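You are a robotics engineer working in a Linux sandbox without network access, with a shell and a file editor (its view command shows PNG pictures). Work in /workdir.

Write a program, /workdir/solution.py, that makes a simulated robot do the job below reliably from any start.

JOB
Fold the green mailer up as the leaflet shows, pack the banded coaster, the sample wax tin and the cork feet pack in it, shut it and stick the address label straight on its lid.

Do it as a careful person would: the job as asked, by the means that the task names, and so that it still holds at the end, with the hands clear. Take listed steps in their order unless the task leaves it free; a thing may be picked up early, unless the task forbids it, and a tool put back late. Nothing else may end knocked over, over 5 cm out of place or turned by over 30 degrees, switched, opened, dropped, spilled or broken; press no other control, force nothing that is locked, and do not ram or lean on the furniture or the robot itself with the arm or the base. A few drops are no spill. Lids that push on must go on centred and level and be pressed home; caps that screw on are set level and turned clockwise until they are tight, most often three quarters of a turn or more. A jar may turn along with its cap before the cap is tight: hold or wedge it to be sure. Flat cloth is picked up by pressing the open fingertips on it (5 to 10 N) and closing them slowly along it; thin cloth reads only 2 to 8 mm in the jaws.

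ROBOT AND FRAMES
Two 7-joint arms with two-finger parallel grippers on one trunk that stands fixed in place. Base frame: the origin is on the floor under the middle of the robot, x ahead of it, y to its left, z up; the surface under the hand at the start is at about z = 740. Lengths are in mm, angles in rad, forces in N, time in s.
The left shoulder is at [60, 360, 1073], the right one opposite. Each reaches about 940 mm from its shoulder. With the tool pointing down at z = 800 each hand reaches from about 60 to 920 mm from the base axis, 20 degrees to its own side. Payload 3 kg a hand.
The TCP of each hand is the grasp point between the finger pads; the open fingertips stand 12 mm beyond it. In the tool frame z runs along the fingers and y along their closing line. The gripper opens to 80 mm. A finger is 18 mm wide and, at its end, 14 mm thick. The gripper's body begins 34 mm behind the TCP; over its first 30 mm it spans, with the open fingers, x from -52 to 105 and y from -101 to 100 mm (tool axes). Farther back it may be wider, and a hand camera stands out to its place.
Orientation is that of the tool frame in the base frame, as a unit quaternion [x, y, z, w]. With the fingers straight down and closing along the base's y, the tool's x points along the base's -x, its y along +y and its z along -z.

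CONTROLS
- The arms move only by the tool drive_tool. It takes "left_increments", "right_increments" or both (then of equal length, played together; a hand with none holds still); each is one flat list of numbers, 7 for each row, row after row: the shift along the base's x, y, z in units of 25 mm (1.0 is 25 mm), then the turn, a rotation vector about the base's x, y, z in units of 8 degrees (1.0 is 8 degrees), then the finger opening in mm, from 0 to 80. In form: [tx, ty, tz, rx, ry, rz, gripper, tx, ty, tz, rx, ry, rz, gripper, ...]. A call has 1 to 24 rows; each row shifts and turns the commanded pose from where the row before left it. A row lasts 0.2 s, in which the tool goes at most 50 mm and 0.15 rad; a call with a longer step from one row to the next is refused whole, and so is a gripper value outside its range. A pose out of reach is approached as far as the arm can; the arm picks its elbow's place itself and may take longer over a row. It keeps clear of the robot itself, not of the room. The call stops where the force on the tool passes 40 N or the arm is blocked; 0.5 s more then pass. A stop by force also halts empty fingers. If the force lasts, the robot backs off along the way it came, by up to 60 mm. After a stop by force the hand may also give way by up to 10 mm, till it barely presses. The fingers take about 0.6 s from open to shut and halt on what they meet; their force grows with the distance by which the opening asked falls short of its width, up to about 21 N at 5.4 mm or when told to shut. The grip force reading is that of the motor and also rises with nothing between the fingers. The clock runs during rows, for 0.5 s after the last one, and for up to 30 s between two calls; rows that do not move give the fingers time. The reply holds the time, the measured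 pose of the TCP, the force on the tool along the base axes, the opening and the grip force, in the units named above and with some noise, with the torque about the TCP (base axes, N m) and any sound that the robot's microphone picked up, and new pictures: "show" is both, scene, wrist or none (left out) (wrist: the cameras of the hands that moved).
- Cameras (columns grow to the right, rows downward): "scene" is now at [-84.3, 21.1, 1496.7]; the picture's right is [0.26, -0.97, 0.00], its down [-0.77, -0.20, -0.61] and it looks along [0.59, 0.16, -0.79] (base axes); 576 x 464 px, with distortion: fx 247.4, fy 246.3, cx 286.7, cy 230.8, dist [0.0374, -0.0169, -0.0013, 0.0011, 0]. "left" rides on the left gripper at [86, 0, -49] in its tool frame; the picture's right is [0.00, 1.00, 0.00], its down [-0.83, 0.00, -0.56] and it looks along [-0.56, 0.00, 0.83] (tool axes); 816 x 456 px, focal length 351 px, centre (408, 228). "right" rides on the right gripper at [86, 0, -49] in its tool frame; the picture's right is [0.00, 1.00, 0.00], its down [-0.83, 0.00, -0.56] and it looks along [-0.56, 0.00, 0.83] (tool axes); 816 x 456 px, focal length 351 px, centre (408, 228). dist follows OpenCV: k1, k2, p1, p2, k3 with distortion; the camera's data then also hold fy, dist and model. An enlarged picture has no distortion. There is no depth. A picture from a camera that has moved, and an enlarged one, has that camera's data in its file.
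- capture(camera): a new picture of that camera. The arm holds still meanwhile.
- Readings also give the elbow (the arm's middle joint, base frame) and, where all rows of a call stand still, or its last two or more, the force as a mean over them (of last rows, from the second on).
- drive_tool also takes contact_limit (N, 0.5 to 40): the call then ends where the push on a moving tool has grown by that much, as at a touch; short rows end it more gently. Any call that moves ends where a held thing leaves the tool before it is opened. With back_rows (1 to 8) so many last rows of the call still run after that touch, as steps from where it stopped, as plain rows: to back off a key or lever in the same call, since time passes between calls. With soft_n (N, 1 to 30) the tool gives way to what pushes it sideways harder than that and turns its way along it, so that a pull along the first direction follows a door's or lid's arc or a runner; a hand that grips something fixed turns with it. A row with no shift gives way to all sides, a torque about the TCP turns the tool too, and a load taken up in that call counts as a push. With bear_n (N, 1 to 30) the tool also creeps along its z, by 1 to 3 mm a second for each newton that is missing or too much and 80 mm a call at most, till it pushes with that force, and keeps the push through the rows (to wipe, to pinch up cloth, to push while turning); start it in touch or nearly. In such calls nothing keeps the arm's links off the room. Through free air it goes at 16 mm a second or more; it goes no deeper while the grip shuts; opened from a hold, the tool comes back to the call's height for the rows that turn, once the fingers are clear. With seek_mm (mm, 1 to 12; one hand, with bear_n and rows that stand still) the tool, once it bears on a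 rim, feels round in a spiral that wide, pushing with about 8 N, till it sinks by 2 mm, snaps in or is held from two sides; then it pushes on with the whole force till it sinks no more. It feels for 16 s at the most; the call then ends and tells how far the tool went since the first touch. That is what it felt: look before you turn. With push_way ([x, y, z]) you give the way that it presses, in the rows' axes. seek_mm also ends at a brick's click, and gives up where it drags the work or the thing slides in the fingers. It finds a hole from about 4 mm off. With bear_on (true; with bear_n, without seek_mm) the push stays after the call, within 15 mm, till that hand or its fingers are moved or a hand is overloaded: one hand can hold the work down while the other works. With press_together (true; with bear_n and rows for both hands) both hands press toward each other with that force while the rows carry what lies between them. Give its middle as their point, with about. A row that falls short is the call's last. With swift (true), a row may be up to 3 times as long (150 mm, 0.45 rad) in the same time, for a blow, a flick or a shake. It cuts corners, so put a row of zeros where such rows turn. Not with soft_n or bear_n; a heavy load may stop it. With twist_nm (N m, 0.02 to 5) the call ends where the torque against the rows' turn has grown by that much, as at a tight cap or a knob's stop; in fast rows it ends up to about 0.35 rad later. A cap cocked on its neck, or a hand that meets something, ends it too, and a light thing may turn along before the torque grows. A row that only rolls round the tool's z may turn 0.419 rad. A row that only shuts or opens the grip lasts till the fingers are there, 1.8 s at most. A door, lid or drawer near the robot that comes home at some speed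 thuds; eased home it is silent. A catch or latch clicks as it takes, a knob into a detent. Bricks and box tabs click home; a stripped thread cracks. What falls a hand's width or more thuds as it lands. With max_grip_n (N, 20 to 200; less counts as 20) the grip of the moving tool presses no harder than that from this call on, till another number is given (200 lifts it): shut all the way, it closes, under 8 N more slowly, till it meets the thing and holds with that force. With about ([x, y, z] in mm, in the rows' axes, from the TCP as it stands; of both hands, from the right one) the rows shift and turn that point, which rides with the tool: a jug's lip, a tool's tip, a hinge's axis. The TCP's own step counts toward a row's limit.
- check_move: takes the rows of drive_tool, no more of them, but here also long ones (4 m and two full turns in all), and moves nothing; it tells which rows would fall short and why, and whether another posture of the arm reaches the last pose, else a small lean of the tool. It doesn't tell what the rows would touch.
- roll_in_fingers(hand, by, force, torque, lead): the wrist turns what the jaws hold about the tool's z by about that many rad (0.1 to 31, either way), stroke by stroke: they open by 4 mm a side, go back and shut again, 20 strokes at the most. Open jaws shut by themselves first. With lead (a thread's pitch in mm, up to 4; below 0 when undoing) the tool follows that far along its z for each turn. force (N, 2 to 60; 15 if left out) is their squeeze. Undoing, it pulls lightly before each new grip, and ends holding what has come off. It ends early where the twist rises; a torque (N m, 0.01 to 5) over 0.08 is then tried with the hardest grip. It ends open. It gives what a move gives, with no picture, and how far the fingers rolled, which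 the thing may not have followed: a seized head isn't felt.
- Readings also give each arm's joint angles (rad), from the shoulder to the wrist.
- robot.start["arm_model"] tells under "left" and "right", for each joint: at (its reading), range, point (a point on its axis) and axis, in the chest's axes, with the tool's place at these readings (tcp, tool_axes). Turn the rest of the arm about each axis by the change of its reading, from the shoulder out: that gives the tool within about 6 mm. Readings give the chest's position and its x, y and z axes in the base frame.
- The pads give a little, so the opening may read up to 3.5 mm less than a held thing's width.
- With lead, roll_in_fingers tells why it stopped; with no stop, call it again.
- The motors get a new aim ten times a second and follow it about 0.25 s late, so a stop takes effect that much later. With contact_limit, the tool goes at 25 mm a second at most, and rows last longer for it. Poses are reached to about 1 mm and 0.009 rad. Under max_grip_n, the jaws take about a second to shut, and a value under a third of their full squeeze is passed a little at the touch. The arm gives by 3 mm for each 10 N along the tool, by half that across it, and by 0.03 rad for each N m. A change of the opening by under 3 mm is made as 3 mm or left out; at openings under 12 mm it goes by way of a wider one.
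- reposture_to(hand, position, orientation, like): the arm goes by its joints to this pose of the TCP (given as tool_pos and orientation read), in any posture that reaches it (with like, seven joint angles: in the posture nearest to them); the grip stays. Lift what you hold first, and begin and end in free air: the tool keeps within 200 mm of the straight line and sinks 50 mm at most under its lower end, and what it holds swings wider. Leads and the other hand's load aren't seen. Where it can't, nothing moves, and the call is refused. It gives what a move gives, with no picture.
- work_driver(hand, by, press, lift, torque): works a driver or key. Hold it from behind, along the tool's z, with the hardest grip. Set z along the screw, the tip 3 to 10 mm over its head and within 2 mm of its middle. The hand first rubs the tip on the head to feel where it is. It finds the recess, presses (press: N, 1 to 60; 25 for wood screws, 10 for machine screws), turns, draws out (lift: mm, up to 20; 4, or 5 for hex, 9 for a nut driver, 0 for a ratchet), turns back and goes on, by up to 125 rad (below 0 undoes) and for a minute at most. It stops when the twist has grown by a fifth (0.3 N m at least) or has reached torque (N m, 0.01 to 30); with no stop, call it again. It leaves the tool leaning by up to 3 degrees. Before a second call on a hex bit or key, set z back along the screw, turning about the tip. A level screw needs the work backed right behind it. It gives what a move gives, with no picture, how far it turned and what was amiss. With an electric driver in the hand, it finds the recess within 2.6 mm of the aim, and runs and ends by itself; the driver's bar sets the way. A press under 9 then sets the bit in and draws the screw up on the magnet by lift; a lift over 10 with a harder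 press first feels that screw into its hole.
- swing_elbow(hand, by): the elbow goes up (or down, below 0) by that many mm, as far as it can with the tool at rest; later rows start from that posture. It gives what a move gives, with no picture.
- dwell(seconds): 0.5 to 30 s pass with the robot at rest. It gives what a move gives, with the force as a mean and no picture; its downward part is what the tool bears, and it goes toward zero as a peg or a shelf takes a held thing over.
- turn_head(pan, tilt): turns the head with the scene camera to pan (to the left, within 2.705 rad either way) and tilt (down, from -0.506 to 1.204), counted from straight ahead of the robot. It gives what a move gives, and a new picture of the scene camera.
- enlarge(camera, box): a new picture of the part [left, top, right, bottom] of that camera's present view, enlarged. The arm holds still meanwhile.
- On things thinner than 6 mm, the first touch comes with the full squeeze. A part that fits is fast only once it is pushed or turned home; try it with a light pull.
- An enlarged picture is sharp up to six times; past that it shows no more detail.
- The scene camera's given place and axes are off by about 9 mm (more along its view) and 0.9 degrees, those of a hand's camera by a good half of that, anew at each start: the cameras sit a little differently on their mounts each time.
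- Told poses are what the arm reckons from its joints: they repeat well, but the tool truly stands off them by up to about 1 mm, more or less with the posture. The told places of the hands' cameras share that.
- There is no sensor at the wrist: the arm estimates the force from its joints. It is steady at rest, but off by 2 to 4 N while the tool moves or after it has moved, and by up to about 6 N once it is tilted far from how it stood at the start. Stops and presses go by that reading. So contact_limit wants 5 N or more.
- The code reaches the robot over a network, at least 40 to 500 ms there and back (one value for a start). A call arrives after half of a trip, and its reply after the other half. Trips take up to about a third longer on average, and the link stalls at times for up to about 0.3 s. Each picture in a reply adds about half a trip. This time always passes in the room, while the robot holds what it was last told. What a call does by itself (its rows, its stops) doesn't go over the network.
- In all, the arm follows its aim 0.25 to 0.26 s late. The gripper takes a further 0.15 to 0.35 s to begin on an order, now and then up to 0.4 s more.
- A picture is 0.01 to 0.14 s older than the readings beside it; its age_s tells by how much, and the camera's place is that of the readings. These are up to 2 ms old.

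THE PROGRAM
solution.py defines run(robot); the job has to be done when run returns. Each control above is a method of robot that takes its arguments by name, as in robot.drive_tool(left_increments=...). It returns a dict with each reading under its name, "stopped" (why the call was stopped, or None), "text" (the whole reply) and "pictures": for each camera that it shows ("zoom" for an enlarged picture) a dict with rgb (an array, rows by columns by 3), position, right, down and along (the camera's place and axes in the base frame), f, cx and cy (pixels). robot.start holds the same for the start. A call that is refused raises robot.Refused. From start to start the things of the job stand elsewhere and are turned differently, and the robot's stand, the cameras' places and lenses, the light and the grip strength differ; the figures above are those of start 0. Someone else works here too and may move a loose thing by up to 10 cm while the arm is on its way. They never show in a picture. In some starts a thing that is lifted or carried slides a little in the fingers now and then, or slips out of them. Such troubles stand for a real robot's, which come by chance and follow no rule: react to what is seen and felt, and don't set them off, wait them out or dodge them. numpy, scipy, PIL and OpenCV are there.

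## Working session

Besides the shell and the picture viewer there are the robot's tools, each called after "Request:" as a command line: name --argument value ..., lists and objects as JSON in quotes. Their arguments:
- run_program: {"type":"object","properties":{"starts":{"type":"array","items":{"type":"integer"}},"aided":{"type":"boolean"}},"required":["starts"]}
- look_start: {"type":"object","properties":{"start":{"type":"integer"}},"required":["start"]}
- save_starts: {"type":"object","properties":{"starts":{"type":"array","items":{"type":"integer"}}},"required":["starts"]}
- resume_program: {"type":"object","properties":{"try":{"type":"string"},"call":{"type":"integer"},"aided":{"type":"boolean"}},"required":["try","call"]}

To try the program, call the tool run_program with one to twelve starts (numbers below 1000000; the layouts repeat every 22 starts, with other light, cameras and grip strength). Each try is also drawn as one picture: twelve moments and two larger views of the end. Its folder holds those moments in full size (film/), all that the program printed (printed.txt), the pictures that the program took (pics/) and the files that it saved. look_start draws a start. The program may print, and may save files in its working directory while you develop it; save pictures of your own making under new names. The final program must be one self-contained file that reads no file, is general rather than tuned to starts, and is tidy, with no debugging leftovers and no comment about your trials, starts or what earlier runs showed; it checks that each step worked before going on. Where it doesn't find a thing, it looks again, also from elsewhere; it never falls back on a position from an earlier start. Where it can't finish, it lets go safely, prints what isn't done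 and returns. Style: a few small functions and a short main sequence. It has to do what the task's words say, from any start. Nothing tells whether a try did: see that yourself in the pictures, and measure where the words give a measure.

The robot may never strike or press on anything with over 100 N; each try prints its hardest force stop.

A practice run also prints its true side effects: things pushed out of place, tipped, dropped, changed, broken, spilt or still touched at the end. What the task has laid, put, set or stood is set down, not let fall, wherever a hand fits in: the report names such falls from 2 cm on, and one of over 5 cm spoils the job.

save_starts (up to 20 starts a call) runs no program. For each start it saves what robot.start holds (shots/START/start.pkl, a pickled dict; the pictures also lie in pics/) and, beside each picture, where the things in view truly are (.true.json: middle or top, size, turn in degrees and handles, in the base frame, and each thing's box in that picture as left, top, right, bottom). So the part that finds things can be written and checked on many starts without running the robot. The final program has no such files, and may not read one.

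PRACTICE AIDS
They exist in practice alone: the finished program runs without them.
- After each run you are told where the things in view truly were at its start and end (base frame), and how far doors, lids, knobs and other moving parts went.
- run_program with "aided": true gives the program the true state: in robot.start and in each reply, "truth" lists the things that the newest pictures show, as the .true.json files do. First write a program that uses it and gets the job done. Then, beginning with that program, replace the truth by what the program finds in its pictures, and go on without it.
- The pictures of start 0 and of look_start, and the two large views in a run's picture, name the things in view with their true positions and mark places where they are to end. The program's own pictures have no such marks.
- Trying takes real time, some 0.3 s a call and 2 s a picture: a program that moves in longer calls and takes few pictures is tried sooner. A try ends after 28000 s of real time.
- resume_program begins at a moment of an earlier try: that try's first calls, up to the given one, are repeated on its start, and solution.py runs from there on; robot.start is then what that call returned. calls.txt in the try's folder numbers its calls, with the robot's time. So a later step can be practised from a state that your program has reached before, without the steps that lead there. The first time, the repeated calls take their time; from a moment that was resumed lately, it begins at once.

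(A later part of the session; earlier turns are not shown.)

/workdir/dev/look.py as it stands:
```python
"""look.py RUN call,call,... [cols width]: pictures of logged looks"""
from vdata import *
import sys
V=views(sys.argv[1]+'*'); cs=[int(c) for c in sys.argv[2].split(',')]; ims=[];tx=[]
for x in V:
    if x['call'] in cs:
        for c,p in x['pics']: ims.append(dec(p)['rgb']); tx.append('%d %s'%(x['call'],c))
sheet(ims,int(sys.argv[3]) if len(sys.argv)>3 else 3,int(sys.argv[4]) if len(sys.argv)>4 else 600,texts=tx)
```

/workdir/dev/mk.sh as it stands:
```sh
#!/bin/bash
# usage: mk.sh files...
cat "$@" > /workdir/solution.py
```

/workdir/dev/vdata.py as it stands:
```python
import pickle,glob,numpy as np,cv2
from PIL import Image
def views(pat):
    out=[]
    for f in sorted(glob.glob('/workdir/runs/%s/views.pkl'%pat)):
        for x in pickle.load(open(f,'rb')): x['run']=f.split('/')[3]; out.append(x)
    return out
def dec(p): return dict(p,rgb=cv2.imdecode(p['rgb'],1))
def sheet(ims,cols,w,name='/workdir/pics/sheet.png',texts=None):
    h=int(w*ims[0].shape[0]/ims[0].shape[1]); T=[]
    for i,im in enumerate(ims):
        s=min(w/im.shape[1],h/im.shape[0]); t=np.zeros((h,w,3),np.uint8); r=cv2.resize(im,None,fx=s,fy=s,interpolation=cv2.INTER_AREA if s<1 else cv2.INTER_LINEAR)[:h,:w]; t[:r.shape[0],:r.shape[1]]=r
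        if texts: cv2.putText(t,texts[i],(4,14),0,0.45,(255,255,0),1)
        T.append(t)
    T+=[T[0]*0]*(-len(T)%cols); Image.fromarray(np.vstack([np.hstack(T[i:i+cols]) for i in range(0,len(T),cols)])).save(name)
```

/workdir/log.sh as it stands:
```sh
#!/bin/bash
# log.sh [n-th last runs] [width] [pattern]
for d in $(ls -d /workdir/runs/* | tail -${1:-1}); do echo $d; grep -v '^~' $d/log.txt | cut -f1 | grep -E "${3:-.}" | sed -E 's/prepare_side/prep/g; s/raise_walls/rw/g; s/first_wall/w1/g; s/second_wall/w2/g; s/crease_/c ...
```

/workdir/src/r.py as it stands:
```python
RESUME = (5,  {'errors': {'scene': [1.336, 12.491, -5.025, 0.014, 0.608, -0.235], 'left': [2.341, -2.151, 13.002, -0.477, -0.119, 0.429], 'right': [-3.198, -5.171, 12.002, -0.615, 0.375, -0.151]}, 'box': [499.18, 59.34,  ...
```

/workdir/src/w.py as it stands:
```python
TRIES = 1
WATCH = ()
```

Request:
run_program --starts '[0,6]' --aided true

```text
start 0: the program ran to its end; ended at 84 s after 50 calls; force stops 1, the hardest at 40 N; side effects: pk box lid is still touched; picture: runs/119_start0/film.png
truly, at the start (base frame, mm): green mailer middle [469.0, 180.0, 741.0], turned -64.0 degrees; banded coaster middle [320.0, 432.0, 791.0], turned -90.0 degrees; green mailer inside top [473.0, 182.0, 743.0], turned -64.0 degrees; sample wax tin middle [639.0, 539.0, 748.0], turned -21.0 degrees; cork feet pack middle [426.0, 489.0, 748.0], turned -139.0 degrees; address label middle [408.0, -210.0, 815.0], turned -100.0 degrees; green mailer right outer wall middle [530.0, 57.0, 741.0], turned to 0.0 degrees (shut 90.0, open 0.0); green mailer right front ear middle [440.0, 22.0, 741.0], turned to -0.0 degrees (shut 90.0, open 0.0); green mailer right wall top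 middle [546.0, 24.0, 741.0], turned to 0.0 degrees (shut 90.0, open 0.0); green mailer left inner wall middle [376.0, 368.0, 741.0], turned to 0.0 degrees (shut 90.0, open 0.0); coaster stand middle [320.0, 432.0, 748.0], turned -54.0 degrees; green mailer right inner wall middle [562.0, -9.0, 741.0], turned to 0.0 degrees (shut 90.0, open 0.0); green mailer left wall top middle [392.0, 336.0, 741.0], turned to 0.0 degrees (shut 90.0, open 0.0); green mailer left back ear middle [498.0, 338.0, 741.0], turned to 0.0 degrees (shut 90.0, open 0.0); green mailer front wall middle [382.0, 137.0, 741.0], turned to 0.0 degrees (shut 90.0, open 0.0); green mailer left outer wall middle [408.0, 303.0, 741.0], turned to 0.0 degrees (shut 90.0, open 0.0)
truly, at the end (base frame, mm): green mailer middle [470.0, 181.0, 742.0], turned -64.0 degrees; banded coaster middle [320.0, 432.0, 791.0], turned -90.0 degrees; green mailer inside top [474.0, 183.0, 743.0], turned -64.0 degrees; sample wax tin middle [639.0, 539.0, 748.0], turned -21.0 degrees; cork feet pack middle [426.0, 489.0, 748.0], turned -139.0 degrees; address label middle [408.0, -210.0, 815.0], turned -100.0 degrees; green mailer lid middle [643.0, 267.0, 741.0], turned to 0.0 degrees (shut 90.0, open 0.0); green mailer front wall middle [383.0, 138.0, 742.0], turned to -0.2 degrees (shut 90.0, open 0.0); green mailer back wall middle [558.0, 224.0, 741.0], turned to 0.1 degrees (shut 90.0, open 0.0); green mailer left front ear middle [327.0, 254.0, 742.0], turned to 0.1 degrees (shut 90.0, open 0.0); green mailer left lid wing middle [592.0, 372.0, 742.0], turned to 0.2 degrees (shut 90.0, open 0.0); green mailer left back ear middle [499.0, 339.0, 742.0], turned to 0.1 degrees (shut 90.0, open 0.0); green mailer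 tuck flap middle [726.0, 308.0, 742.0], turned to 0.0 degrees (shut 90.0, open 0.0); green mailer left outer wall middle [409.0, 304.0, 742.0], turned to 0.0 degrees (shut 90.0, open 0.0); green mailer right lid wing middle [696.0, 162.0, 742.0], turned to 0.1 degrees (shut 90.0, open 0.0); green mailer left wall top middle [393.0, 337.0, 742.0], turned to -0.0 degrees (shut 90.0, open 0.0)
truly, parts that move: green mailer right outer wall turns from 90 (shut) to 0 (open) degrees: 0 at the start, 0 to 0 on the way, 0 at the end; green mailer right front ear turns from 90 (shut) to 0 (open) degrees: -0 at the start, -0 to -0 on the way, -0 at the end; green mailer right wall top turns from 90 (shut) to 0 (open) degrees: 0 at the start, 0 to 0 on the way, 0 at the end; green mailer left inner wall turns from 90 (shut) to 0 (open) degrees: 0 at the start, 0 to 0 on the way, 0 at the end; green mailer right inner wall turns from 90 (shut) to 0 (open) degrees: 0 at the start, 0 to 0 on the way, 0 at the end; green mailer left wall top turns from 90 (shut) to 0 (open) degrees: 0 at the start, 0 to 0 on the way, -0 at the end; green mailer left back ear turns from 90 (shut) to 0 (open) degrees: 0 at the start, 0 to 0.1 on the way, 0.1 at the end; green mailer front wall turns from 90 (shut) to 0 (open) degrees: 0 at the start, -0.2 to 0 on the way, -0.2 at the end

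start 6: the program ran to its end; ended at 93 s after 58 calls; force stops 0; side effects: pk box lid is still touched; picture: runs/119_start6/film.png
truly, at the start (base frame, mm): green mailer middle [411.0, 77.0, 741.0], turned -110.0 degrees; banded coaster middle [441.0, 392.0, 791.0], turned 0.0 degrees; green mailer inside top [414.0, 76.0, 743.0], turned -110.0 degrees; sample wax tin middle [311.0, 281.0, 748.0], turned 62.0 degrees; cork feet pack middle [730.0, 258.0, 748.0], turned -16.0 degrees; address label middle [445.0, -346.0, 815.0], turned -95.0 degrees; coaster stand middle [441.0, 392.0, 748.0], turned -77.0 degrees; green mailer left inner wall middle [483.0, 275.0, 741.0], turned to 0.0 degrees (shut 90.0, open 0.0); green mailer right outer wall middle [363.0, -51.0, 741.0], turned to 0.0 degrees (shut 90.0, open 0.0); green mailer right back ear middle [457.0, -77.0, 741.0], turned to 0.0 degrees (shut 90.0, open 0.0); green mailer left wall top middle [470.0, 240.0, 741.0], turned to 0.0 degrees (shut 90.0, open 0.0); green mailer right wall top middle [351.0, -86.0, 741.0], turned to 0.0 degrees (shut 90.0, open 0.0); green mailer right inner wall middle [338.0, -120.0, 741.0], turned to 0.0 degrees (shut 90.0, open 0.0); green mailer back wall middle [502.0, 44.0, 741.0], turned to -0.0 degrees (shut 90.0, open 0.0); green mailer right front ear middle [276.0, -11.0, 741.0], turned to -0.0 degrees (shut 90.0, open 0.0); green mailer left outer wall middle [458.0, 206.0, 741.0], turned to 0.0 degrees (shut 90.0, open 0.0)
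truly, at the end (base frame, mm): green mailer middle [412.0, 76.0, 742.0], turned -110.0 degrees; banded coaster middle [441.0, 392.0, 791.0], turned 0.0 degrees; green mailer inside top [416.0, 75.0, 744.0], turned -110.0 degrees; sample wax tin middle [311.0, 281.0, 748.0], turned 62.0 degrees; cork feet pack middle [730.0, 258.0, 748.0], turned -16.0 degrees; address label middle [445.0, -346.0, 815.0], turned -95.0 degrees; green mailer lid middle [594.0, 10.0, 741.0], turned to 0.1 degrees (shut 90.0, open 0.0); green mailer back wall middle [504.0, 43.0, 741.0], turned to 0.8 degrees (shut 90.0, open 0.0); green mailer left lid wing middle [635.0, 119.0, 742.0], turned to 0.5 degrees (shut 90.0, open 0.0); green mailer right lid wing middle [555.0, -101.0, 742.0], turned to 0.4 degrees (shut 90.0, open 0.0); green mailer tuck flap middle [681.0, -22.0, 741.0], turned to 0.0 degrees (shut 90.0, open 0.0); green mailer left back ear middle [547.0, 164.0, 742.0], turned to 0.1 degrees (shut 90.0, open 0.0); green mailer right back ear middle [458.0, -78.0, 742.0], turned to 0.1 degrees (shut 90.0, open 0.0); green mailer front wall middle [321.0, 110.0, 744.0], turned to 0.3 degrees (shut 90.0, open 0.0); green mailer right front ear middle [278.0, -11.0, 744.0], turned to -0.1 degrees (shut 90.0, open 0.0); green mailer right outer wall middle [365.0, -52.0, 742.0], turned to 0.0 degrees (shut 90.0, open 0.0)
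truly, parts that move: green mailer left inner wall turns from 90 (shut) to 0 (open) degrees: 0 at the start, 0 to 0 on the way, 0 at the end; green mailer right outer wall turns from 90 (shut) to 0 (open) degrees: 0 at the start, 0 to 0 on the way, 0 at the end; green mailer right back ear turns from 90 (shut) to 0 (open) degrees: 0 at the start, 0 to 0.1 on the way, 0.1 at the end; green mailer left wall top turns from 90 (shut) to 0 (open) degrees: 0 at the start, 0 to 0 on the way, 0 at the end; green mailer right wall top turns from 90 (shut) to 0 (open) degrees: 0 at the start, 0 to 0 on the way, 0 at the end; green mailer right inner wall turns from 90 (shut) to 0 (open) degrees: 0 at the start, 0 to 0 on the way, 0 at the end; green mailer back wall turns from 90 (shut) to 0 (open) degrees: -0 at the start, -0 to 12.1 on the way, 0.8 at the end; green mailer right front ear turns from 90 (shut) to 0 (open) degrees: -0 at the start, -0.1 to -0 on the way, -0.1 at the end
```

```bash
cd /workdir; ./log.sh 2 200
```

```text
/workdir/runs/119_start0
STEP 0 call 7 t=16 survey 
@32 survey locate at [489.48, 184.23, -64.02] err [ 5.2 20.3 -0. ] mis 0 
STEP 1 call 33 t=58 rw 
@37 rw locate at [468.39, 180.31, -63.67] err [-0.9 -0.3 -0.2] mis 10 
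#42 NOTE rw/seize_front:4 ['right hand out of reach, approached as far as the arm can: row 2 (row 2: the arm is stretched; short by 0.0 mm and 0.0 rad)']
#46 NOTE rw/seize_front:12 ['stopped in row 3 (left hand): the force on the tool passed its limit at 40 N (the readings are from after the stop); the commanded pose is now the measured one']
#46 rw/seize_front:12 |  | [470, 181, 742] -64.0 0 L [ 0 -1  1] 69.9 R [0 2 2] 0.0 
SNAG 49 a move was stopped: stopped in row 3 (left hand): the force on the tool passed its limit at 40 N (the readings are from after the stop); the commanded pose is now the measured one |  | [470, 1
END t=83 calls=50
/workdir/runs/119_start6
STEP 0 call 4 t=14 survey 
@29 survey locate at [405.96, 77.07, -110.04] err [ 1.7 -4.8 -0. ] mis 338 
STEP 1 call 30 t=50 rw 
@34 rw locate at [410.46, 76.39, -110.16] err [ 0.6  0.1 -0.1] mis 0 
SNAG 57 the right hand has missed the card |  | [412, 76, 742] -110.0 1 L [-3 -2 26] 0.0 R [-1  1  0] 0.0
END t=93 calls=58
```

```bash
cd /workdir; for k in 0 6; do grep -E '^.(3[4-9]|4[0-9]|5[0-9]) ' runs/119_start$k/log.txt | cut -c1-220; done; grep -h seize runs/110_start2/log.txt | cut -f1; cd dev; python3 look.py 119 37,34
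```

```text
~34 raise_walls:2  L [0 0 1] 79.9 R [0 1 0] 79.9 	 [0.469, -1.117, -0.798, 2.531, -0.695, 1.569, -0.248] [0.541, 1.021, 0.48, 0.681, 0.274, 1.276, 1.819]
~35 raise_walls:2  L [0 0 2] 79.9 R [0 2 0] 0.0 	 [0.469, -1.117, -0.798, 2.531, -0.695, 1.569, -0.248] [0.604, 1.429, 0.38, 0.675, 0.379, 0.949, 1.538]
~36 raise_walls:3  L [0 0 0] 79.9 R [ 0  1 -1] 0.0 	 [1.728, -1.14, -0.899, 2.587, -0.846, 1.527, 0.195] [0.606, 1.433, 0.38, 0.668, 0.377, 0.951, 1.539]
~37 raise_walls:3  L [ 2 -1  0] 69.9 R [1 2 0] 0.0 	 [2.108, -1.007, -1.911, 2.7, -1.66, 0.951, 0.503] [0.606, 1.431, 0.38, 0.67, 0.379, 0.951, 1.539]
@37 raise_walls locate at [468.39, 180.31, -63.67] err [-0.9 -0.3 -0.2] mis 10 
~41 raise_walls/seize_front:3  L [1 0 0] 69.9 R [0 1 0] 0.0 	 [2.152, -1.033, -1.981, 2.676, -1.724, 0.941, 0.529] [0.623, 1.496, 0.379, 0.576, 0.368, 0.979, 1.546]
#42 NOTE raise_walls/seize_front:4 ['right hand out of reach, approached as far as the arm can: row 2 (row 2: the arm is stretched; short by 0.0 mm and 0.0 rad)']
~42 raise_walls/seize_front:4  L [1 0 0] 69.9 R [ 1 -3 16] 0.0 	 [2.152, -1.031, -1.981, 2.676, -1.724, 0.941, 0.531] [0.632, 1.525, 0.382, 0.524, 0.367, 0.997, 1.548]
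~43 raise_walls/seize_front:5  L [0 1 6] 69.6 R [ 0 -3 16] 0.0 	 [2.154, -1.037, -1.988, 2.672, -1.724, 0.937, 0.524] [0.632, 1.525, 0.38, 0.522, 0.368, 0.997, 1.546]
~44 raise_walls/seize_front:6  L [-1 -5  6] 71.0 R [ 0 -2 15] 0.0 	 [2.15, -1.04, -1.991, 2.663, -1.714, 0.934, 0.501] [0.634, 1.525, 0.377, 0.522, 0.374, 0.997, 1.546]
~45 raise_walls/seize_front:8  L [ 0 -2 -1] 69.9 R [ 1 -8 25] 0.0 	 [2.136, -1.031, -1.979, 2.667, -1.712, 0.932, 0.494] [0.62, 1.552, 0.45, 0.49, 0.288, 1.004, 1.566]
#46 NOTE raise_walls/seize_front:12 ['stopped in row 3 (left hand): the force on the tool passed its limit at 40 N (the readings are from after the stop); the commanded pose is now the measured one']
#46 raise_walls/seize_front:12 |  | [470, 181, 742] -64.0 0 L [ 0 -1  1] 69.9 R [0 2 2] 0.0 	 [2.149, -1.038, -1.99, 2.662, -1.712, 0.935, 0.501] [0.62, 1.557, 0.454, 0.478, 0.283, 1.011, 1.569]
~34 raise_walls:3  L [-1  0 -1] 0.0 R [0 0 0] 69.9 	 [-0.325, 1.14, 0.946, 1.703, -0.525, 1.065, 1.201] [-0.094, 0.925, 1.068, 2.281, -1.339, 0.852, 0.716]
@34 raise_walls locate at [410.46, 76.39, -110.16] err [ 0.6  0.1 -0.1] mis 0 
~38 raise_walls/seize_front:3  L [-2  1  0] 0.0 R [-1  0  2] 69.9 	 [-0.314, 1.155, 0.93, 1.695, -0.531, 1.052, 1.194] [-0.059, 0.953, 1.018, 2.262, -1.382, 0.831, 0.738]
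~39 raise_walls/seize_front:4  L [-4 -9 27] 0.0 R [-1  0  2] 69.9 	 [-0.307, 1.157, 0.923, 1.688, -0.527, 1.052, 1.19] [-0.061, 0.953, 1.018, 2.262, -1.382, 0.831, 0.738]
~40 raise_walls/seize_front:5  L [-4 -9 26] 0.0 R [-1  1  4] 69.7 	 [-0.307, 1.157, 0.923, 1.688, -0.527, 1.052, 1.19] [-0.058, 0.958, 1.012, 2.26, -1.384, 0.827, 0.737]
~41 raise_walls/seize_front:6  L [-5 -9 26] 0.0 R [ 2 -4  5] 70.4 	 [-0.307, 1.159, 0.923, 1.688, -0.527, 1.052, 1.189] [-0.068, 0.958, 1.011, 2.257, -1.377, 0.824, 0.719]
~42 raise_walls/seize_front:6  L [-4 -9 26] 0.0 R [ 2 -6  6] 70.8 	 [-0.307, 1.159, 0.923, 1.688, -0.527, 1.052, 1.189] [-0.068, 0.96, 1.011, 2.257, -1.377, 0.82, 0.716]
~43 raise_walls/seize_front:8  L [-4 -6 27] 0.0 R [ 0 -5 -1] 70.6 	 [-0.307, 1.159, 0.923, 1.686, -0.527, 1.051, 1.189] [-0.073, 0.949, 1.016, 2.26, -1.367, 0.827, 0.714]
~44 raise_walls/seize_front:8  L [-3 -3 27] 0.0 R [ 1 -9 -1] 71.5 	 [-0.307, 1.157, 0.923, 1.688, -0.531, 1.042, 1.187] [-0.098, 0.92, 1.047, 2.274, -1.335, 0.833, 0.691]
~45 raise_walls/seize_front:8  L [-3 -3 26] 0.0 R [ 2 -5 -1] 71.3 	 [-0.307, 1.157, 0.923, 1.688, -0.531, 1.042, 1.187] [-0.136, 0.881, 1.096, 2.293, -1.285, 0.845, 0.667]
~46 raise_walls/seize_front:8  L [-2 -2 26] 0.0 R [ 0 -6  0] 71.5 	 [-0.307, 1.157, 0.923, 1.688, -0.531, 1.042, 1.187] [-0.194, 0.857, 1.164, 2.309, -1.239, 0.873, 0.63]
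~47 raise_walls/seize_front:8  L [-2 -2 26] 0.0 R [  2 -10   2] 71.8 	 [-0.307, 1.157, 0.923, 1.688, -0.531, 1.04, 1.187] [-0.255, 0.82, 1.23, 2.32, -1.173, 0.895, 0.576]
~48 raise_walls/seize_front:8  L [-3 -1 26] 0.0 R [ 2  0 -2] 69.9 	 [-0.307, 1.157, 0.923, 1.688, -0.531, 1.04, 1.187] [-0.318, 0.789, 1.286, 2.316, -1.121, 0.922, 0.52]
~49 raise_walls/seize_front:12  L [-3 -1 26] 0.0 R [0 0 0] 69.9 	 [-0.307, 1.157, 0.922, 1.688, -0.531, 1.04, 1.187] [-0.264, 0.789, 1.29, 2.337, -1.136, 0.916, 0.6]
~50 raise_walls/seize_front:14  L [-2 -1 26] 0.0 R [0 0 0] 69.9 	 [-0.305, 1.157, 0.922, 1.688, -0.531, 1.04, 1.187] [0.082, 0.789, 1.038, 2.292, -1.403, 0.981, 0.92]
~51 raise_walls/seize_front:15  L [-3 -1 26] 0.0 R [0 0 1] 69.9 	 [-0.305, 1.157, 0.922, 1.688, -0.531, 1.04, 1.187] [0.12, 0.831, 0.983, 2.267, -1.45, 0.969, 0.942]
~52 raise_walls/seize_front:16  L [-3 -1 26] 0.0 R [ 1 -1  0] 70.2 	 [-0.305, 1.157, 0.922, 1.688, -0.531, 1.04, 1.187] [0.096, 0.822, 0.974, 2.267, -1.454, 0.953, 0.916]
~53 raise_walls/seize_front:16  L [-3 -1 26] 0.0 R [ 1 -4  1] 70.6 	 [-0.305, 1.157, 0.922, 1.688, -0.531, 1.04, 1.187] [0.093, 0.82, 0.974, 2.269, -1.452, 0.949, 0.911]
~54 raise_walls/seize_front:18  L [-3 -1 26] 0.0 R [ 0  0 -1] 69.9 	 [-0.305, 1.155, 0.922, 1.688, -0.531, 1.04, 1.187] [-0.059, 0.478, 1.192, 2.332, -1.3, 1.094, 0.796]
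~55 raise_walls/seize_front:19  L [-3 -2 27] 0.0 R [-1  0  0] 40.0 	 [-0.305, 1.155, 0.922, 1.688, -0.529, 1.04, 1.187] [-0.051, 0.522, 1.185, 2.33, -1.309, 1.096, 0.806]
~56 raise_walls/seize_front:20  L [-3 -2 26] 0.0 R [-1  1  0] 0.0 	 [-0.305, 1.155, 0.922, 1.688, -0.529, 1.04, 1.187] [-0.051, 0.52, 1.187, 2.33, -1.307, 1.096, 0.808]
~39 raise_walls/seize_front:3  L [1 0 0] 0.0 R [ 0  2 -1] 70.0 
~40 raise_walls/seize_front:4  L [-2 -9 27] 0.0 R [ 0  2 -1] 70.0 
~41 raise_walls/seize_front:5  L [-2 -9 28] 0.0 R [2 1 6] 70.0 
~42 raise_walls/seize_front:6  L [-2 -9 27] 0.0 R [ 3 -6  7] 70.7 
~43 raise_walls/seize_front:6  L [-2 -9 27] 0.0 R [ 2 -5  5] 70.7 
~44 raise_walls/seize_front:6  L [-2 -8 27] 0.0 R [ 0 -7  6] 70.7 
~45 raise_walls/seize_front:6  L [-2 -9 27] 0.0 R [ 1 -5  5] 70.7 
~46 raise_walls/seize_front:6  L [-2 -8 27] 0.0 R [ 3 -8  8] 71.1 
~47 raise_walls/seize_front:8  L [ 0 -4 24] 0.0 R [ 1 -6 -1] 70.7 
~48 raise_walls/seize_front:8  L [ 1 -3 26] 0.0 R [ 1 -7 -1] 71.1 
~49 raise_walls/seize_front:8  L [ 1 -2 26] 0.0 R [ 1 -8  0] 71.1 
~50 raise_walls/seize_front:8  L [ 1 -1 25] 0.0 R [  1 -12   0] 71.4 
~51 raise_walls/seize_front:8  L [ 1 -1 27] 0.0 R [  4 -12   1] 71.4 
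~52 raise_walls/seize_front:8  L [ 1 -1 27] 0.0 R [  2 -11   2] 71.1 
~53 raise_walls/seize_front:12  L [ 1 -1 27] 0.0 R [ 0  2 -1] 70.0 
~54 raise_walls/seize_front:14  L [ 1 -1 28] 0.0 R [0 0 0] 70.0 
~55 raise_walls/seize_front:15  L [ 1 -1 27] 0.0 R [0 0 0] 70.0 
~56 raise_walls/seize_front:16  L [ 1 -1 28] 0.0 R [ 0 -1  0] 70.0 
~57 raise_walls/seize_front:16  L [ 1 -1 27] 0.0 R [ 1 -2 -1] 70.0 
~58 raise_walls/seize_front:16  L [ 1 -1 27] 0.0 R [ 2 -4 -1] 70.4 
~59 raise_walls/seize_front:16  L [ 1 -1 27] 0.0 R [ 3 -6  0] 70.7 
~60 raise_walls/seize_front:18  L [ 1  0 27] 0.0 R [ 1 -6  2] 70.4 
~61 raise_walls/seize_front:19  L [ 1  0 27] 0.0 R [ 2  2 -2] 40.5 
~62 raise_walls/seize_front:20  L [ 1 -1 28] 0.0 R [0 1 0] 2.7 
```

View /workdir/pics/sheet.png

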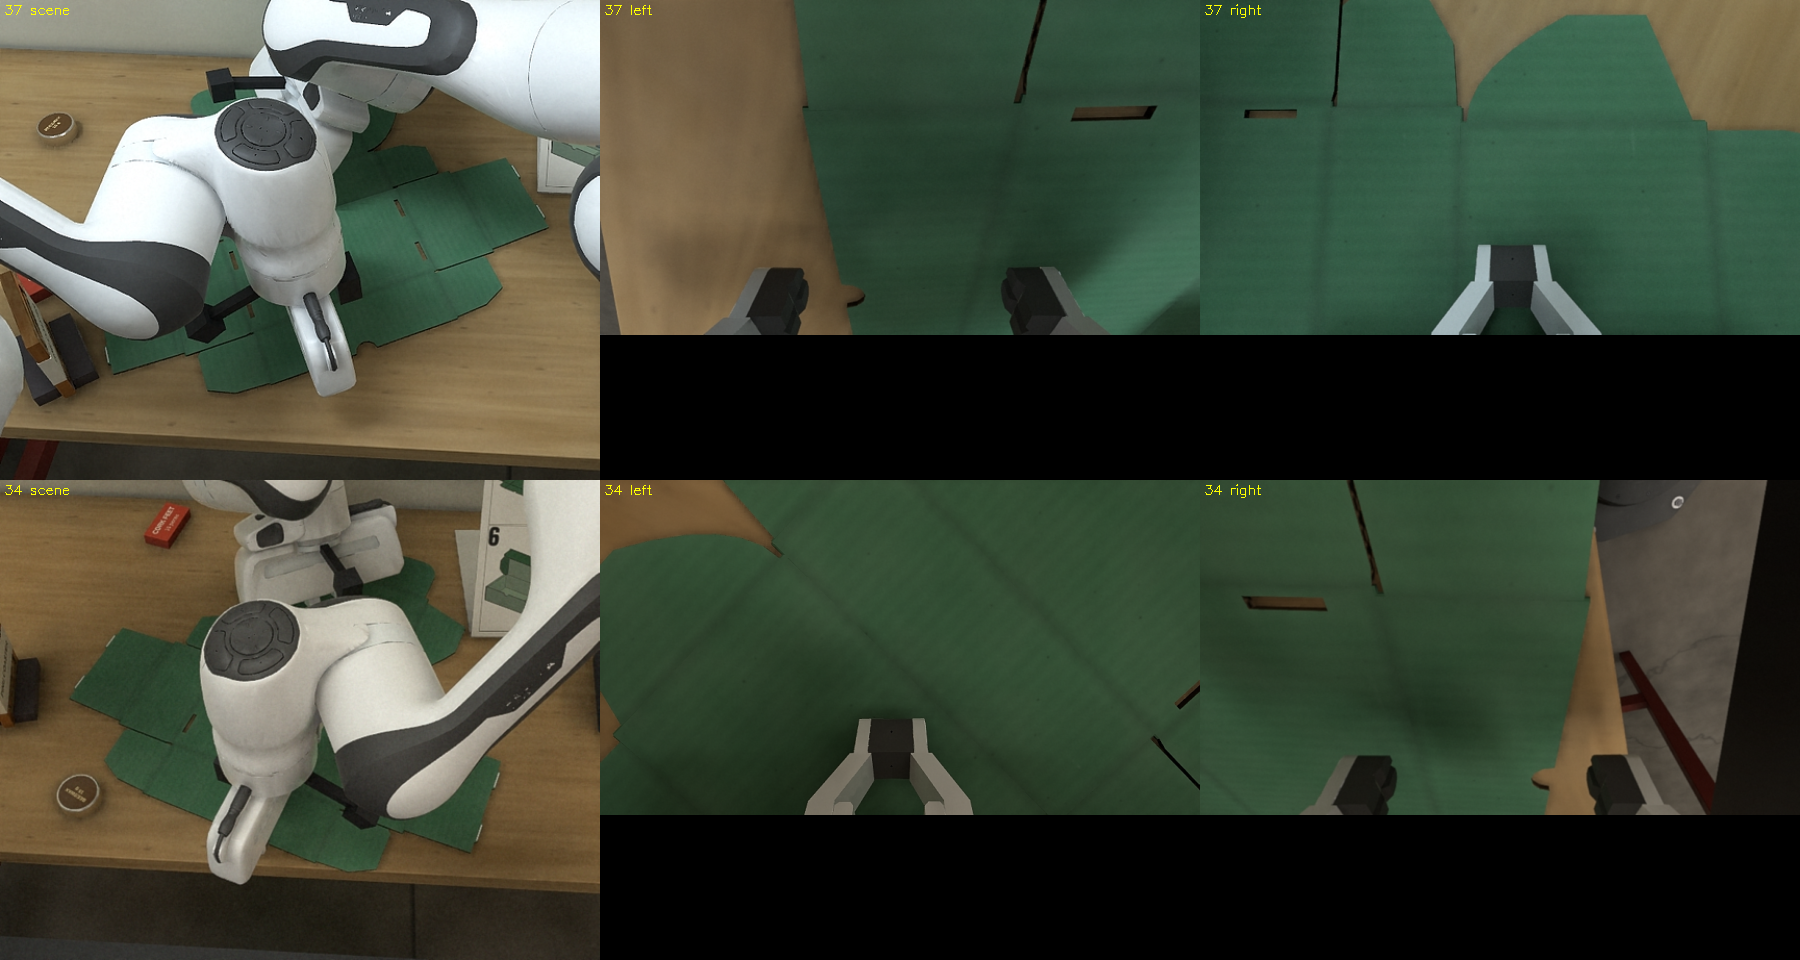

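```bash
cd /workdir; ls; ls src; wc -l src/*.py; cat src/mk.sh 2>/dev/null || cat mk.sh; cat src/res.sh 2>/dev/null || cat res.sh; cat src/log.sh 2>/dev/null || cat log.sh
```

```text
__pycache__
dev
log.sh
mk.sh
mock.sh
pics
res.sh
runs
shots
solution.py
src
src_bak1
start0
a_base.py
b_eyes.py
b_model.py
c_steps.py
hook.py
r.py
t.py
truth_eyes.py
w.py
  319 src/a_base.py
  134 src/b_eyes.py
  248 src/b_model.py
  620 src/c_steps.py
  131 src/hook.py
    1 src/r.py
   12 src/t.py
   15 src/truth_eyes.py
    2 src/w.py
 1482 total
#!/bin/bash
# usage: mk.sh [extra files]  (dev build);  mk.sh final
cd /workdir/src
if [ "$1" = final ]; then cat a_base.py b_model.py b_eyes.py c_steps.py > /workdir/solution.py; else cat a_base.py b_model.py b_eyes.py c_steps.py hook.py "$@" > /workdir/solution.py; fi
python3 -m py_compile /workdir/solution.py
#!/bin/bash
# res.sh RUNDIR-prefix STEP [extra]: dev build that resumes at that step; prints the call
d=$(ls -d /workdir/runs/$1* | head -1); l=$(grep "^STEP $2 " $d/log.txt | tail -1)
echo "RESUME = ($2, $(echo "$l" | cut -f2))" > /workdir/src/r.py; shift; shift; /workdir/mk.sh w.py r.py "$@"
n=$(grep '^END' $d/log.txt | sed -E 's/.*calls=//'); c=$(echo "$l" | cut -d' ' -f4); t=$(tail -1 $d/calls.txt | cut -d' ' -f1)
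echo $(basename $d) call $((c + t - n))
#!/bin/bash
# log.sh [n-th last runs] [width] [pattern]
for d in $(ls -d /workdir/runs/* | tail -${1:-1}); do echo $d; grep -v '^~' $d/log.txt | cut -f1 | grep -E "${3:-.}" | sed -E 's/prepare_side/prep/g; s/raise_walls/rw/g; s/first_wall/w1/g; s/second_wall/w2/g; s/crease_/c_/g' | cut -c1-${2:-200}; done
```

```bash
cd /workdir/src; cat a_base.py
```

```text
"""Fold the green mailer, pack it, shut it and stick the label on.

Lengths are in mm and angles in degrees. The mailer's frame has its origin under the middle of
the base, u to the robot's right, v toward the lid and z up. Most steps are written for the
right hand and are mirrored in u for the left one. A pose is (TCP, tool axes, finger opening).
"""
import re
from collections import namedtuple

import cv2
import numpy as np
from scipy.spatial.transform import Rotation

LEFT, RIGHT = -1, 1
HAND = {LEFT: 'left', RIGHT: 'right'}
TABLE = 740.0
CLEAR = 1080.0
UP, DOWN, OUT, FRONT = (0, 0, 1), (0, 0, -1), (1, 0, 0), (0, -1, 0)
STILL = [(None, None, None)]


class Snag(Exception):
    """A step did not go as it should."""


# ---------------------------------------------------------------- geometry

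def vec(*parts):
    return np.array(parts, float)


def unit(v):
    return np.asarray(v, float) / np.linalg.norm(v)


def sin(angle):
    return np.sin(np.radians(angle))


def cos(angle):
    return np.cos(np.radians(angle))


def rot(axis, angle):
    return Rotation.from_rotvec(unit(axis) * np.radians(angle)).as_matrix()


def axes(z, x):
    """Tool axes with the fingers along z and the camera on the side of x."""
    z = unit(z)
    x = unit(x - z * np.dot(x, z))
    return np.column_stack([x, np.cross(z, x), z])


def along(dip):
    """The direction toward the lid that dips by this angle."""
    return vec(0, cos(dip), -sin(dip))


def lean(angle):
    """The direction of a tool that leans outward from the vertical."""
    return vec(-sin(angle), 0, -cos(angle))


def fingers(opening):
    return None, None, opening


def raised(pose, height, opening=None):
    return pose[0] + vec(0, 0, height), pose[1], pose[2] if opening is None else opening


def between(start, end, step, turn):
    """Poses after start up to end, at most a step and a turn (rad) apart."""
    shift = end[0] - start[0]
    spin = Rotation.from_matrix(end[1] @ start[1].T).as_rotvec()
    count = max(1, int(np.ceil(max(np.linalg.norm(shift) / step, np.linalg.norm(spin) / turn))))
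    return [(start[0] + shift * k / count, Rotation.from_rotvec(spin * k / count).as_matrix() @ start[1])
            for k in range(1, count + 1)]


class Frame:
    """The frame of a thing, as seen by the hand of one side."""

    def __init__(self, origin, turn, side=RIGHT):
        self.origin, self.turn, self.side = origin, turn, side
        self.axes = turn @ np.diag([side, 1, 1])
        self.yaw = np.degrees(np.arctan2(turn[1, 0], turn[0, 0]))

    @staticmethod
    def flat(x, y, yaw):
        return Frame(vec(x, y, TABLE), rot(UP, yaw))

    def moved(self, shift, turn=0):
        return Frame(self.at(shift), self.turn @ rot(UP, turn), self.side)

    def on(self, side):
        return Frame(self.origin, self.turn, side)

    def tipped(self, angle, pivot):
        """With this side raised, turned about the line u = pivot on the table."""
        spin, point = rot(-self.side * self.turn[:, 1], angle), self.at((pivot, 0, 0))
        return Frame(point + spin @ (self.origin - point), spin @ self.turn, self.side)

    def at(self, point):
        return self.origin + np.asarray(point, float) @ self.axes.T

    def local(self, point):
        return (point - self.origin) @ self.axes

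    def pose(self, point, z, x, opening=None):
        return self.at(point), axes(self.axes @ z, self.axes @ x), opening

    def tip(self, point, z, x, opening=None):
        """The pose that puts the middle between the fingertips at the point."""
        return self.pose(point - 12 * unit(z), z, x, opening)


# ---------------------------------------------------------------- the robot

class Arm:
    """Kinematics of one arm, to choose the posture in which a step begins."""

    def __init__(self, start, side):
        model, chest = start['arm_model'][HAND[side]], vec(*start['chest position'])
        turn = np.array(start['chest axes']).T
        self.side, self.zero = side, vec(*model['at'])
        self.points = np.array(model['point']) @ turn.T + chest
        self.axes = np.array([unit(turn @ axis) for axis in model['axis']])
        self.low, self.high = (np.array(model['range']) + (0.08, -0.08)).T
        self.tcp = turn @ model['tcp'] + chest
        self.tool = Rotation.from_matrix(turn @ np.array(model['tool_axes']).T).as_matrix()

    def forward(self, joints):
        turn, shift, points, directions = np.eye(3), np.zeros(3), [], []
        spins = Rotation.from_rotvec(self.axes * (joints - self.zero)[:, None]).as_matrix()
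        for point, axis, spin in zip(self.points, self.axes, spins):
            points.append(turn @ point + shift)
            directions.append(turn @ axis)
            shift, turn = shift + turn @ (point - spin @ point), turn @ spin
        return np.array(points), np.array(directions), turn @ self.tcp + shift, turn @ self.tool

    @staticmethod
    def rates(points, directions, tcp):
        return np.vstack([np.cross(directions, tcp - points).T / 300, directions.T])

    def swivel(self, points):
        """How far the elbow is swung outward, and the axis of that swing."""
        axis, elbow = unit(points[5] - points[1]), points[3] - points[1]
        out = unit(np.cross(axis, UP))
        return np.degrees(np.arctan2(self.side * elbow @ out, elbow @ np.cross(out, axis))), axis

    def solve(self, pose, joints, swivel=None, rounds=60):
        """Joints near the given ones for the pose, and by how much they miss it."""
        for _ in range(rounds):
            points, directions, tcp, tool = self.forward(joints)
            error = np.r_[(pose[0] - tcp) / 300, Rotation.from_matrix(pose[1] @ tool.T).as_rotvec()]
            rates = self.rates(points, directions, tcp)
            if swivel is not None:
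                now, axis = self.swivel(points)
                error = np.r_[error, 0.1 * np.radians(swivel - now)]
                rates = np.vstack([rates, 0.1 * self.side * np.r_[directions[:3] @ axis, 0, 0, 0, 0]])
            step = rates.T @ np.linalg.solve(rates @ rates.T + 1e-4 * np.eye(len(error)), error)
            joints = np.clip(joints + step / max(1, abs(step).max() / 0.3), self.low, self.high)
            if abs(step).max() < 1e-3:
                break
        return joints, 300 * np.linalg.norm(error)

    def strain(self, joints, poses):
        """How near the arm comes to its limits on the way through the poses."""
        worst = 0
        for pose in poses[:1] + [p for a, b in zip(poses, poses[1:]) for p in between(a, b, 60, 0.3)]:
            joints, miss = self.solve(pose, joints, rounds=8)
            margin = min((joints - self.low).min(), (self.high - joints).min())
            points, directions, tcp, _ = self.forward(joints)
            swing = abs(self.swivel(points)[0] - 56)
            ease = np.linalg.svd(self.rates(points, directions, tcp), compute_uv=False)[-1]
            worst = max(worst, miss + 80 * max(0, 0.17 - margin) + 40 * max(0, 0.27 - ease)
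                        + 0.05 * swing + 0.2 * max(0, swing - 28))
        return worst

    def postures(self, poses, now):
        """(cost, joints) for the first pose, best first."""
        found = []
        for roll in (-2.4, 0.6):
            joints = vec(-0.9, 0.9, 1.7, 2.2, -0.95, 1.3, roll)
            for swivel in (50, 35, 20, 65, 80, 95):
                joints, miss = self.solve(poses[0], joints, swivel)
                twin = joints * (1, -1, 1, 1, 1, 1, 1) - np.pi * np.sign(joints) * (1, 0, 1, 0, 0, 0, 0)
                for option in (joints, twin):
                    if miss < 3 and (self.low <= option).all() and (option <= self.high).all() \
                            and (option[1] > 0 or now[1] < -0.3):
                        found.append((self.strain(option, poses) + abs(option - now)[:3].max(), option))
        return sorted(found, key=lambda item: item[0])


class Rig:
    """The two arms, driven through poses in the base frame."""

    def __init__(self, robot):
        self.robot, self.state = robot, robot.start
        self.arms = {side: Arm(robot.start, side) for side in HAND}
        self.aim = {side: self.pose(side) for side in HAND}
        self.opening = {side: min(80.0, self.width(side)) for side in HAND}
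        self.holding = {side: False for side in HAND}
        self.clicks = 0

    def pose(self, side):
        return (vec(*self.state[HAND[side] + '_tool_pos']),
                Rotation.from_quat(self.state[HAND[side] + '_orientation']).as_matrix())

    def width(self, side):
        return self.state[HAND[side] + '_grip_width']

    def force(self, side):
        return np.linalg.norm(self.state[HAND[side] + '_contact_force'])

    def joints(self, side):
        return vec(*self.state[HAND[side] + '_joint angles'])

    def postures(self, side, poses):
        return self.arms[side].postures(poses, self.joints(side))

    def cost(self, side, poses):
        found = self.postures(side, poses)
        return found[0][0] if found else np.inf

    def plan(self, side, way, step, turn):
        """The way cut into poses that are one row apart."""
        poses = [(*self.aim[side], self.opening[side])]
        for pose in way:
            goal = [old if new is None else new for old, new in zip(poses[-1], pose)]
            poses += [(*part, goal[2]) for part in between(poses[-1], goal, step, turn)]
        return poses[1:]

    def rows(self, side, poses):
        rows = []
        for position, tool, opening in poses:
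            spin = Rotation.from_matrix(tool @ self.aim[side][1].T).as_rotvec(degrees=True)
            rows += [*(position - self.aim[side][0]) / 25, *spin / 8, opening]
            self.aim[side], self.opening[side] = (position, tool), opening
            self.holding[side] &= opening == 0
        return [float(number) for number in rows]

    def together(self, ways, step=45, turn=0.14, **options):
        """Drive each hand through its poses; None in a pose leaves that part as it is."""
        plans = {side: self.plan(side, way, step, turn) for side, way in ways.items()}
        count = max(map(len, plans.values()))
        plans = {side: poses + poses[-1:] * (count - len(poses)) for side, poses in plans.items()}
        for first in range(0, count, 24):
            rows = {HAND[side] + '_increments': self.rows(side, plans[side][first:first + 24]) for side in plans}
            self.state = self.robot.drive_tool(**rows, **options)
            self.clicks += str(self.state.get('heard')).count('click')
            if self.state['stopped']:
                self.aim.update({side: self.pose(side) for side in plans})
                freed = re.search(r'row (\d+) \((\w+) hand\): the held thing left', self.state['stopped'])
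                if not freed or self.holding[LEFT if freed[2] == 'left' else RIGHT]:
                    raise Snag('a move was stopped: %s' % self.state['stopped'])
                rest = {side: poses[first + int(freed[1]) - 1:] for side, poses in plans.items()}
                return self.together(rest, step, turn, **options)
        for side in plans:
            miss = np.linalg.norm(self.pose(side)[0] - self.aim[side][0])
            if miss > 16 or (miss > 3 and self.force(side) < 6):
                self.aim[side] = self.pose(side)

    def go(self, side, way, step=45, **options):
        self.together({side: way}, step, **options)

    def press(self, side, force, way=STILL * 8, step=45, **options):
        """Drive on while the hand bears down with this force."""
        self.go(side, way, step, bear_n=force, push_way=list(DOWN), **options)

    def wait(self, seconds):
        self.state = self.robot.dwell(seconds=seconds)

    def rise(self, side, height=CLEAR):
        position, tool = self.pose(side)
        if position[2] < height - 5:
            self.aim[side] = position, tool
            self.go(side, [(vec(*position[:2], height), None, None)])

    def reposture(self, side, poses):
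        """Go by the joints to the first pose, in the posture that best suits the rest."""
        position, tool = poses[0][:2]
        for _, joints in self.postures(side, poses)[:5]:
            try:
                self.state = self.robot.reposture_to(
                    hand=HAND[side], position=position.tolist(), like=joints.tolist(),
                    orientation=Rotation.from_matrix(tool).as_quat().tolist())
            except self.robot.Refused:
                continue
            self.aim[side] = position, tool
            return True
        return False

    def fly(self, side, poses):
        """The same; where the robot finds no way, roll the wrist and go straight there first."""
        if self.reposture(side, poses):
            return
        if not self.postures(side, poses):
            raise Snag('the %s arm cannot reach its place' % HAND[side])
        arm, joints = self.arms[side], self.joints(side)
        roll = (self.postures(side, poses)[0][1] - joints) * (0, 0, 0, 0, 0, 0, 1)
        self.go(side, [(None, arm.forward(joints + share * roll)[3], None) for share in (0.5, 1)]
                + [(*poses[0][:2], None)], 30)
        self.reposture(side, poses)

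    def enter(self, side, poses, height=CLEAR):
        """Come down from above to the first pose, ready for the rest."""
        self.rise(side, height)
        self.fly(side, [raised(poses[0], max(0, height - poses[0][0][2]))] + poses)
        self.go(side, poses[:1])

    def park(self, side):
        """Out of the scene camera's view and of the other arm's way."""
        self.rise(side)
        self.fly(side, [(vec(330, -560 * side, 1120), axes(DOWN, vec(-1, -0.3 * side, 0)))])
```

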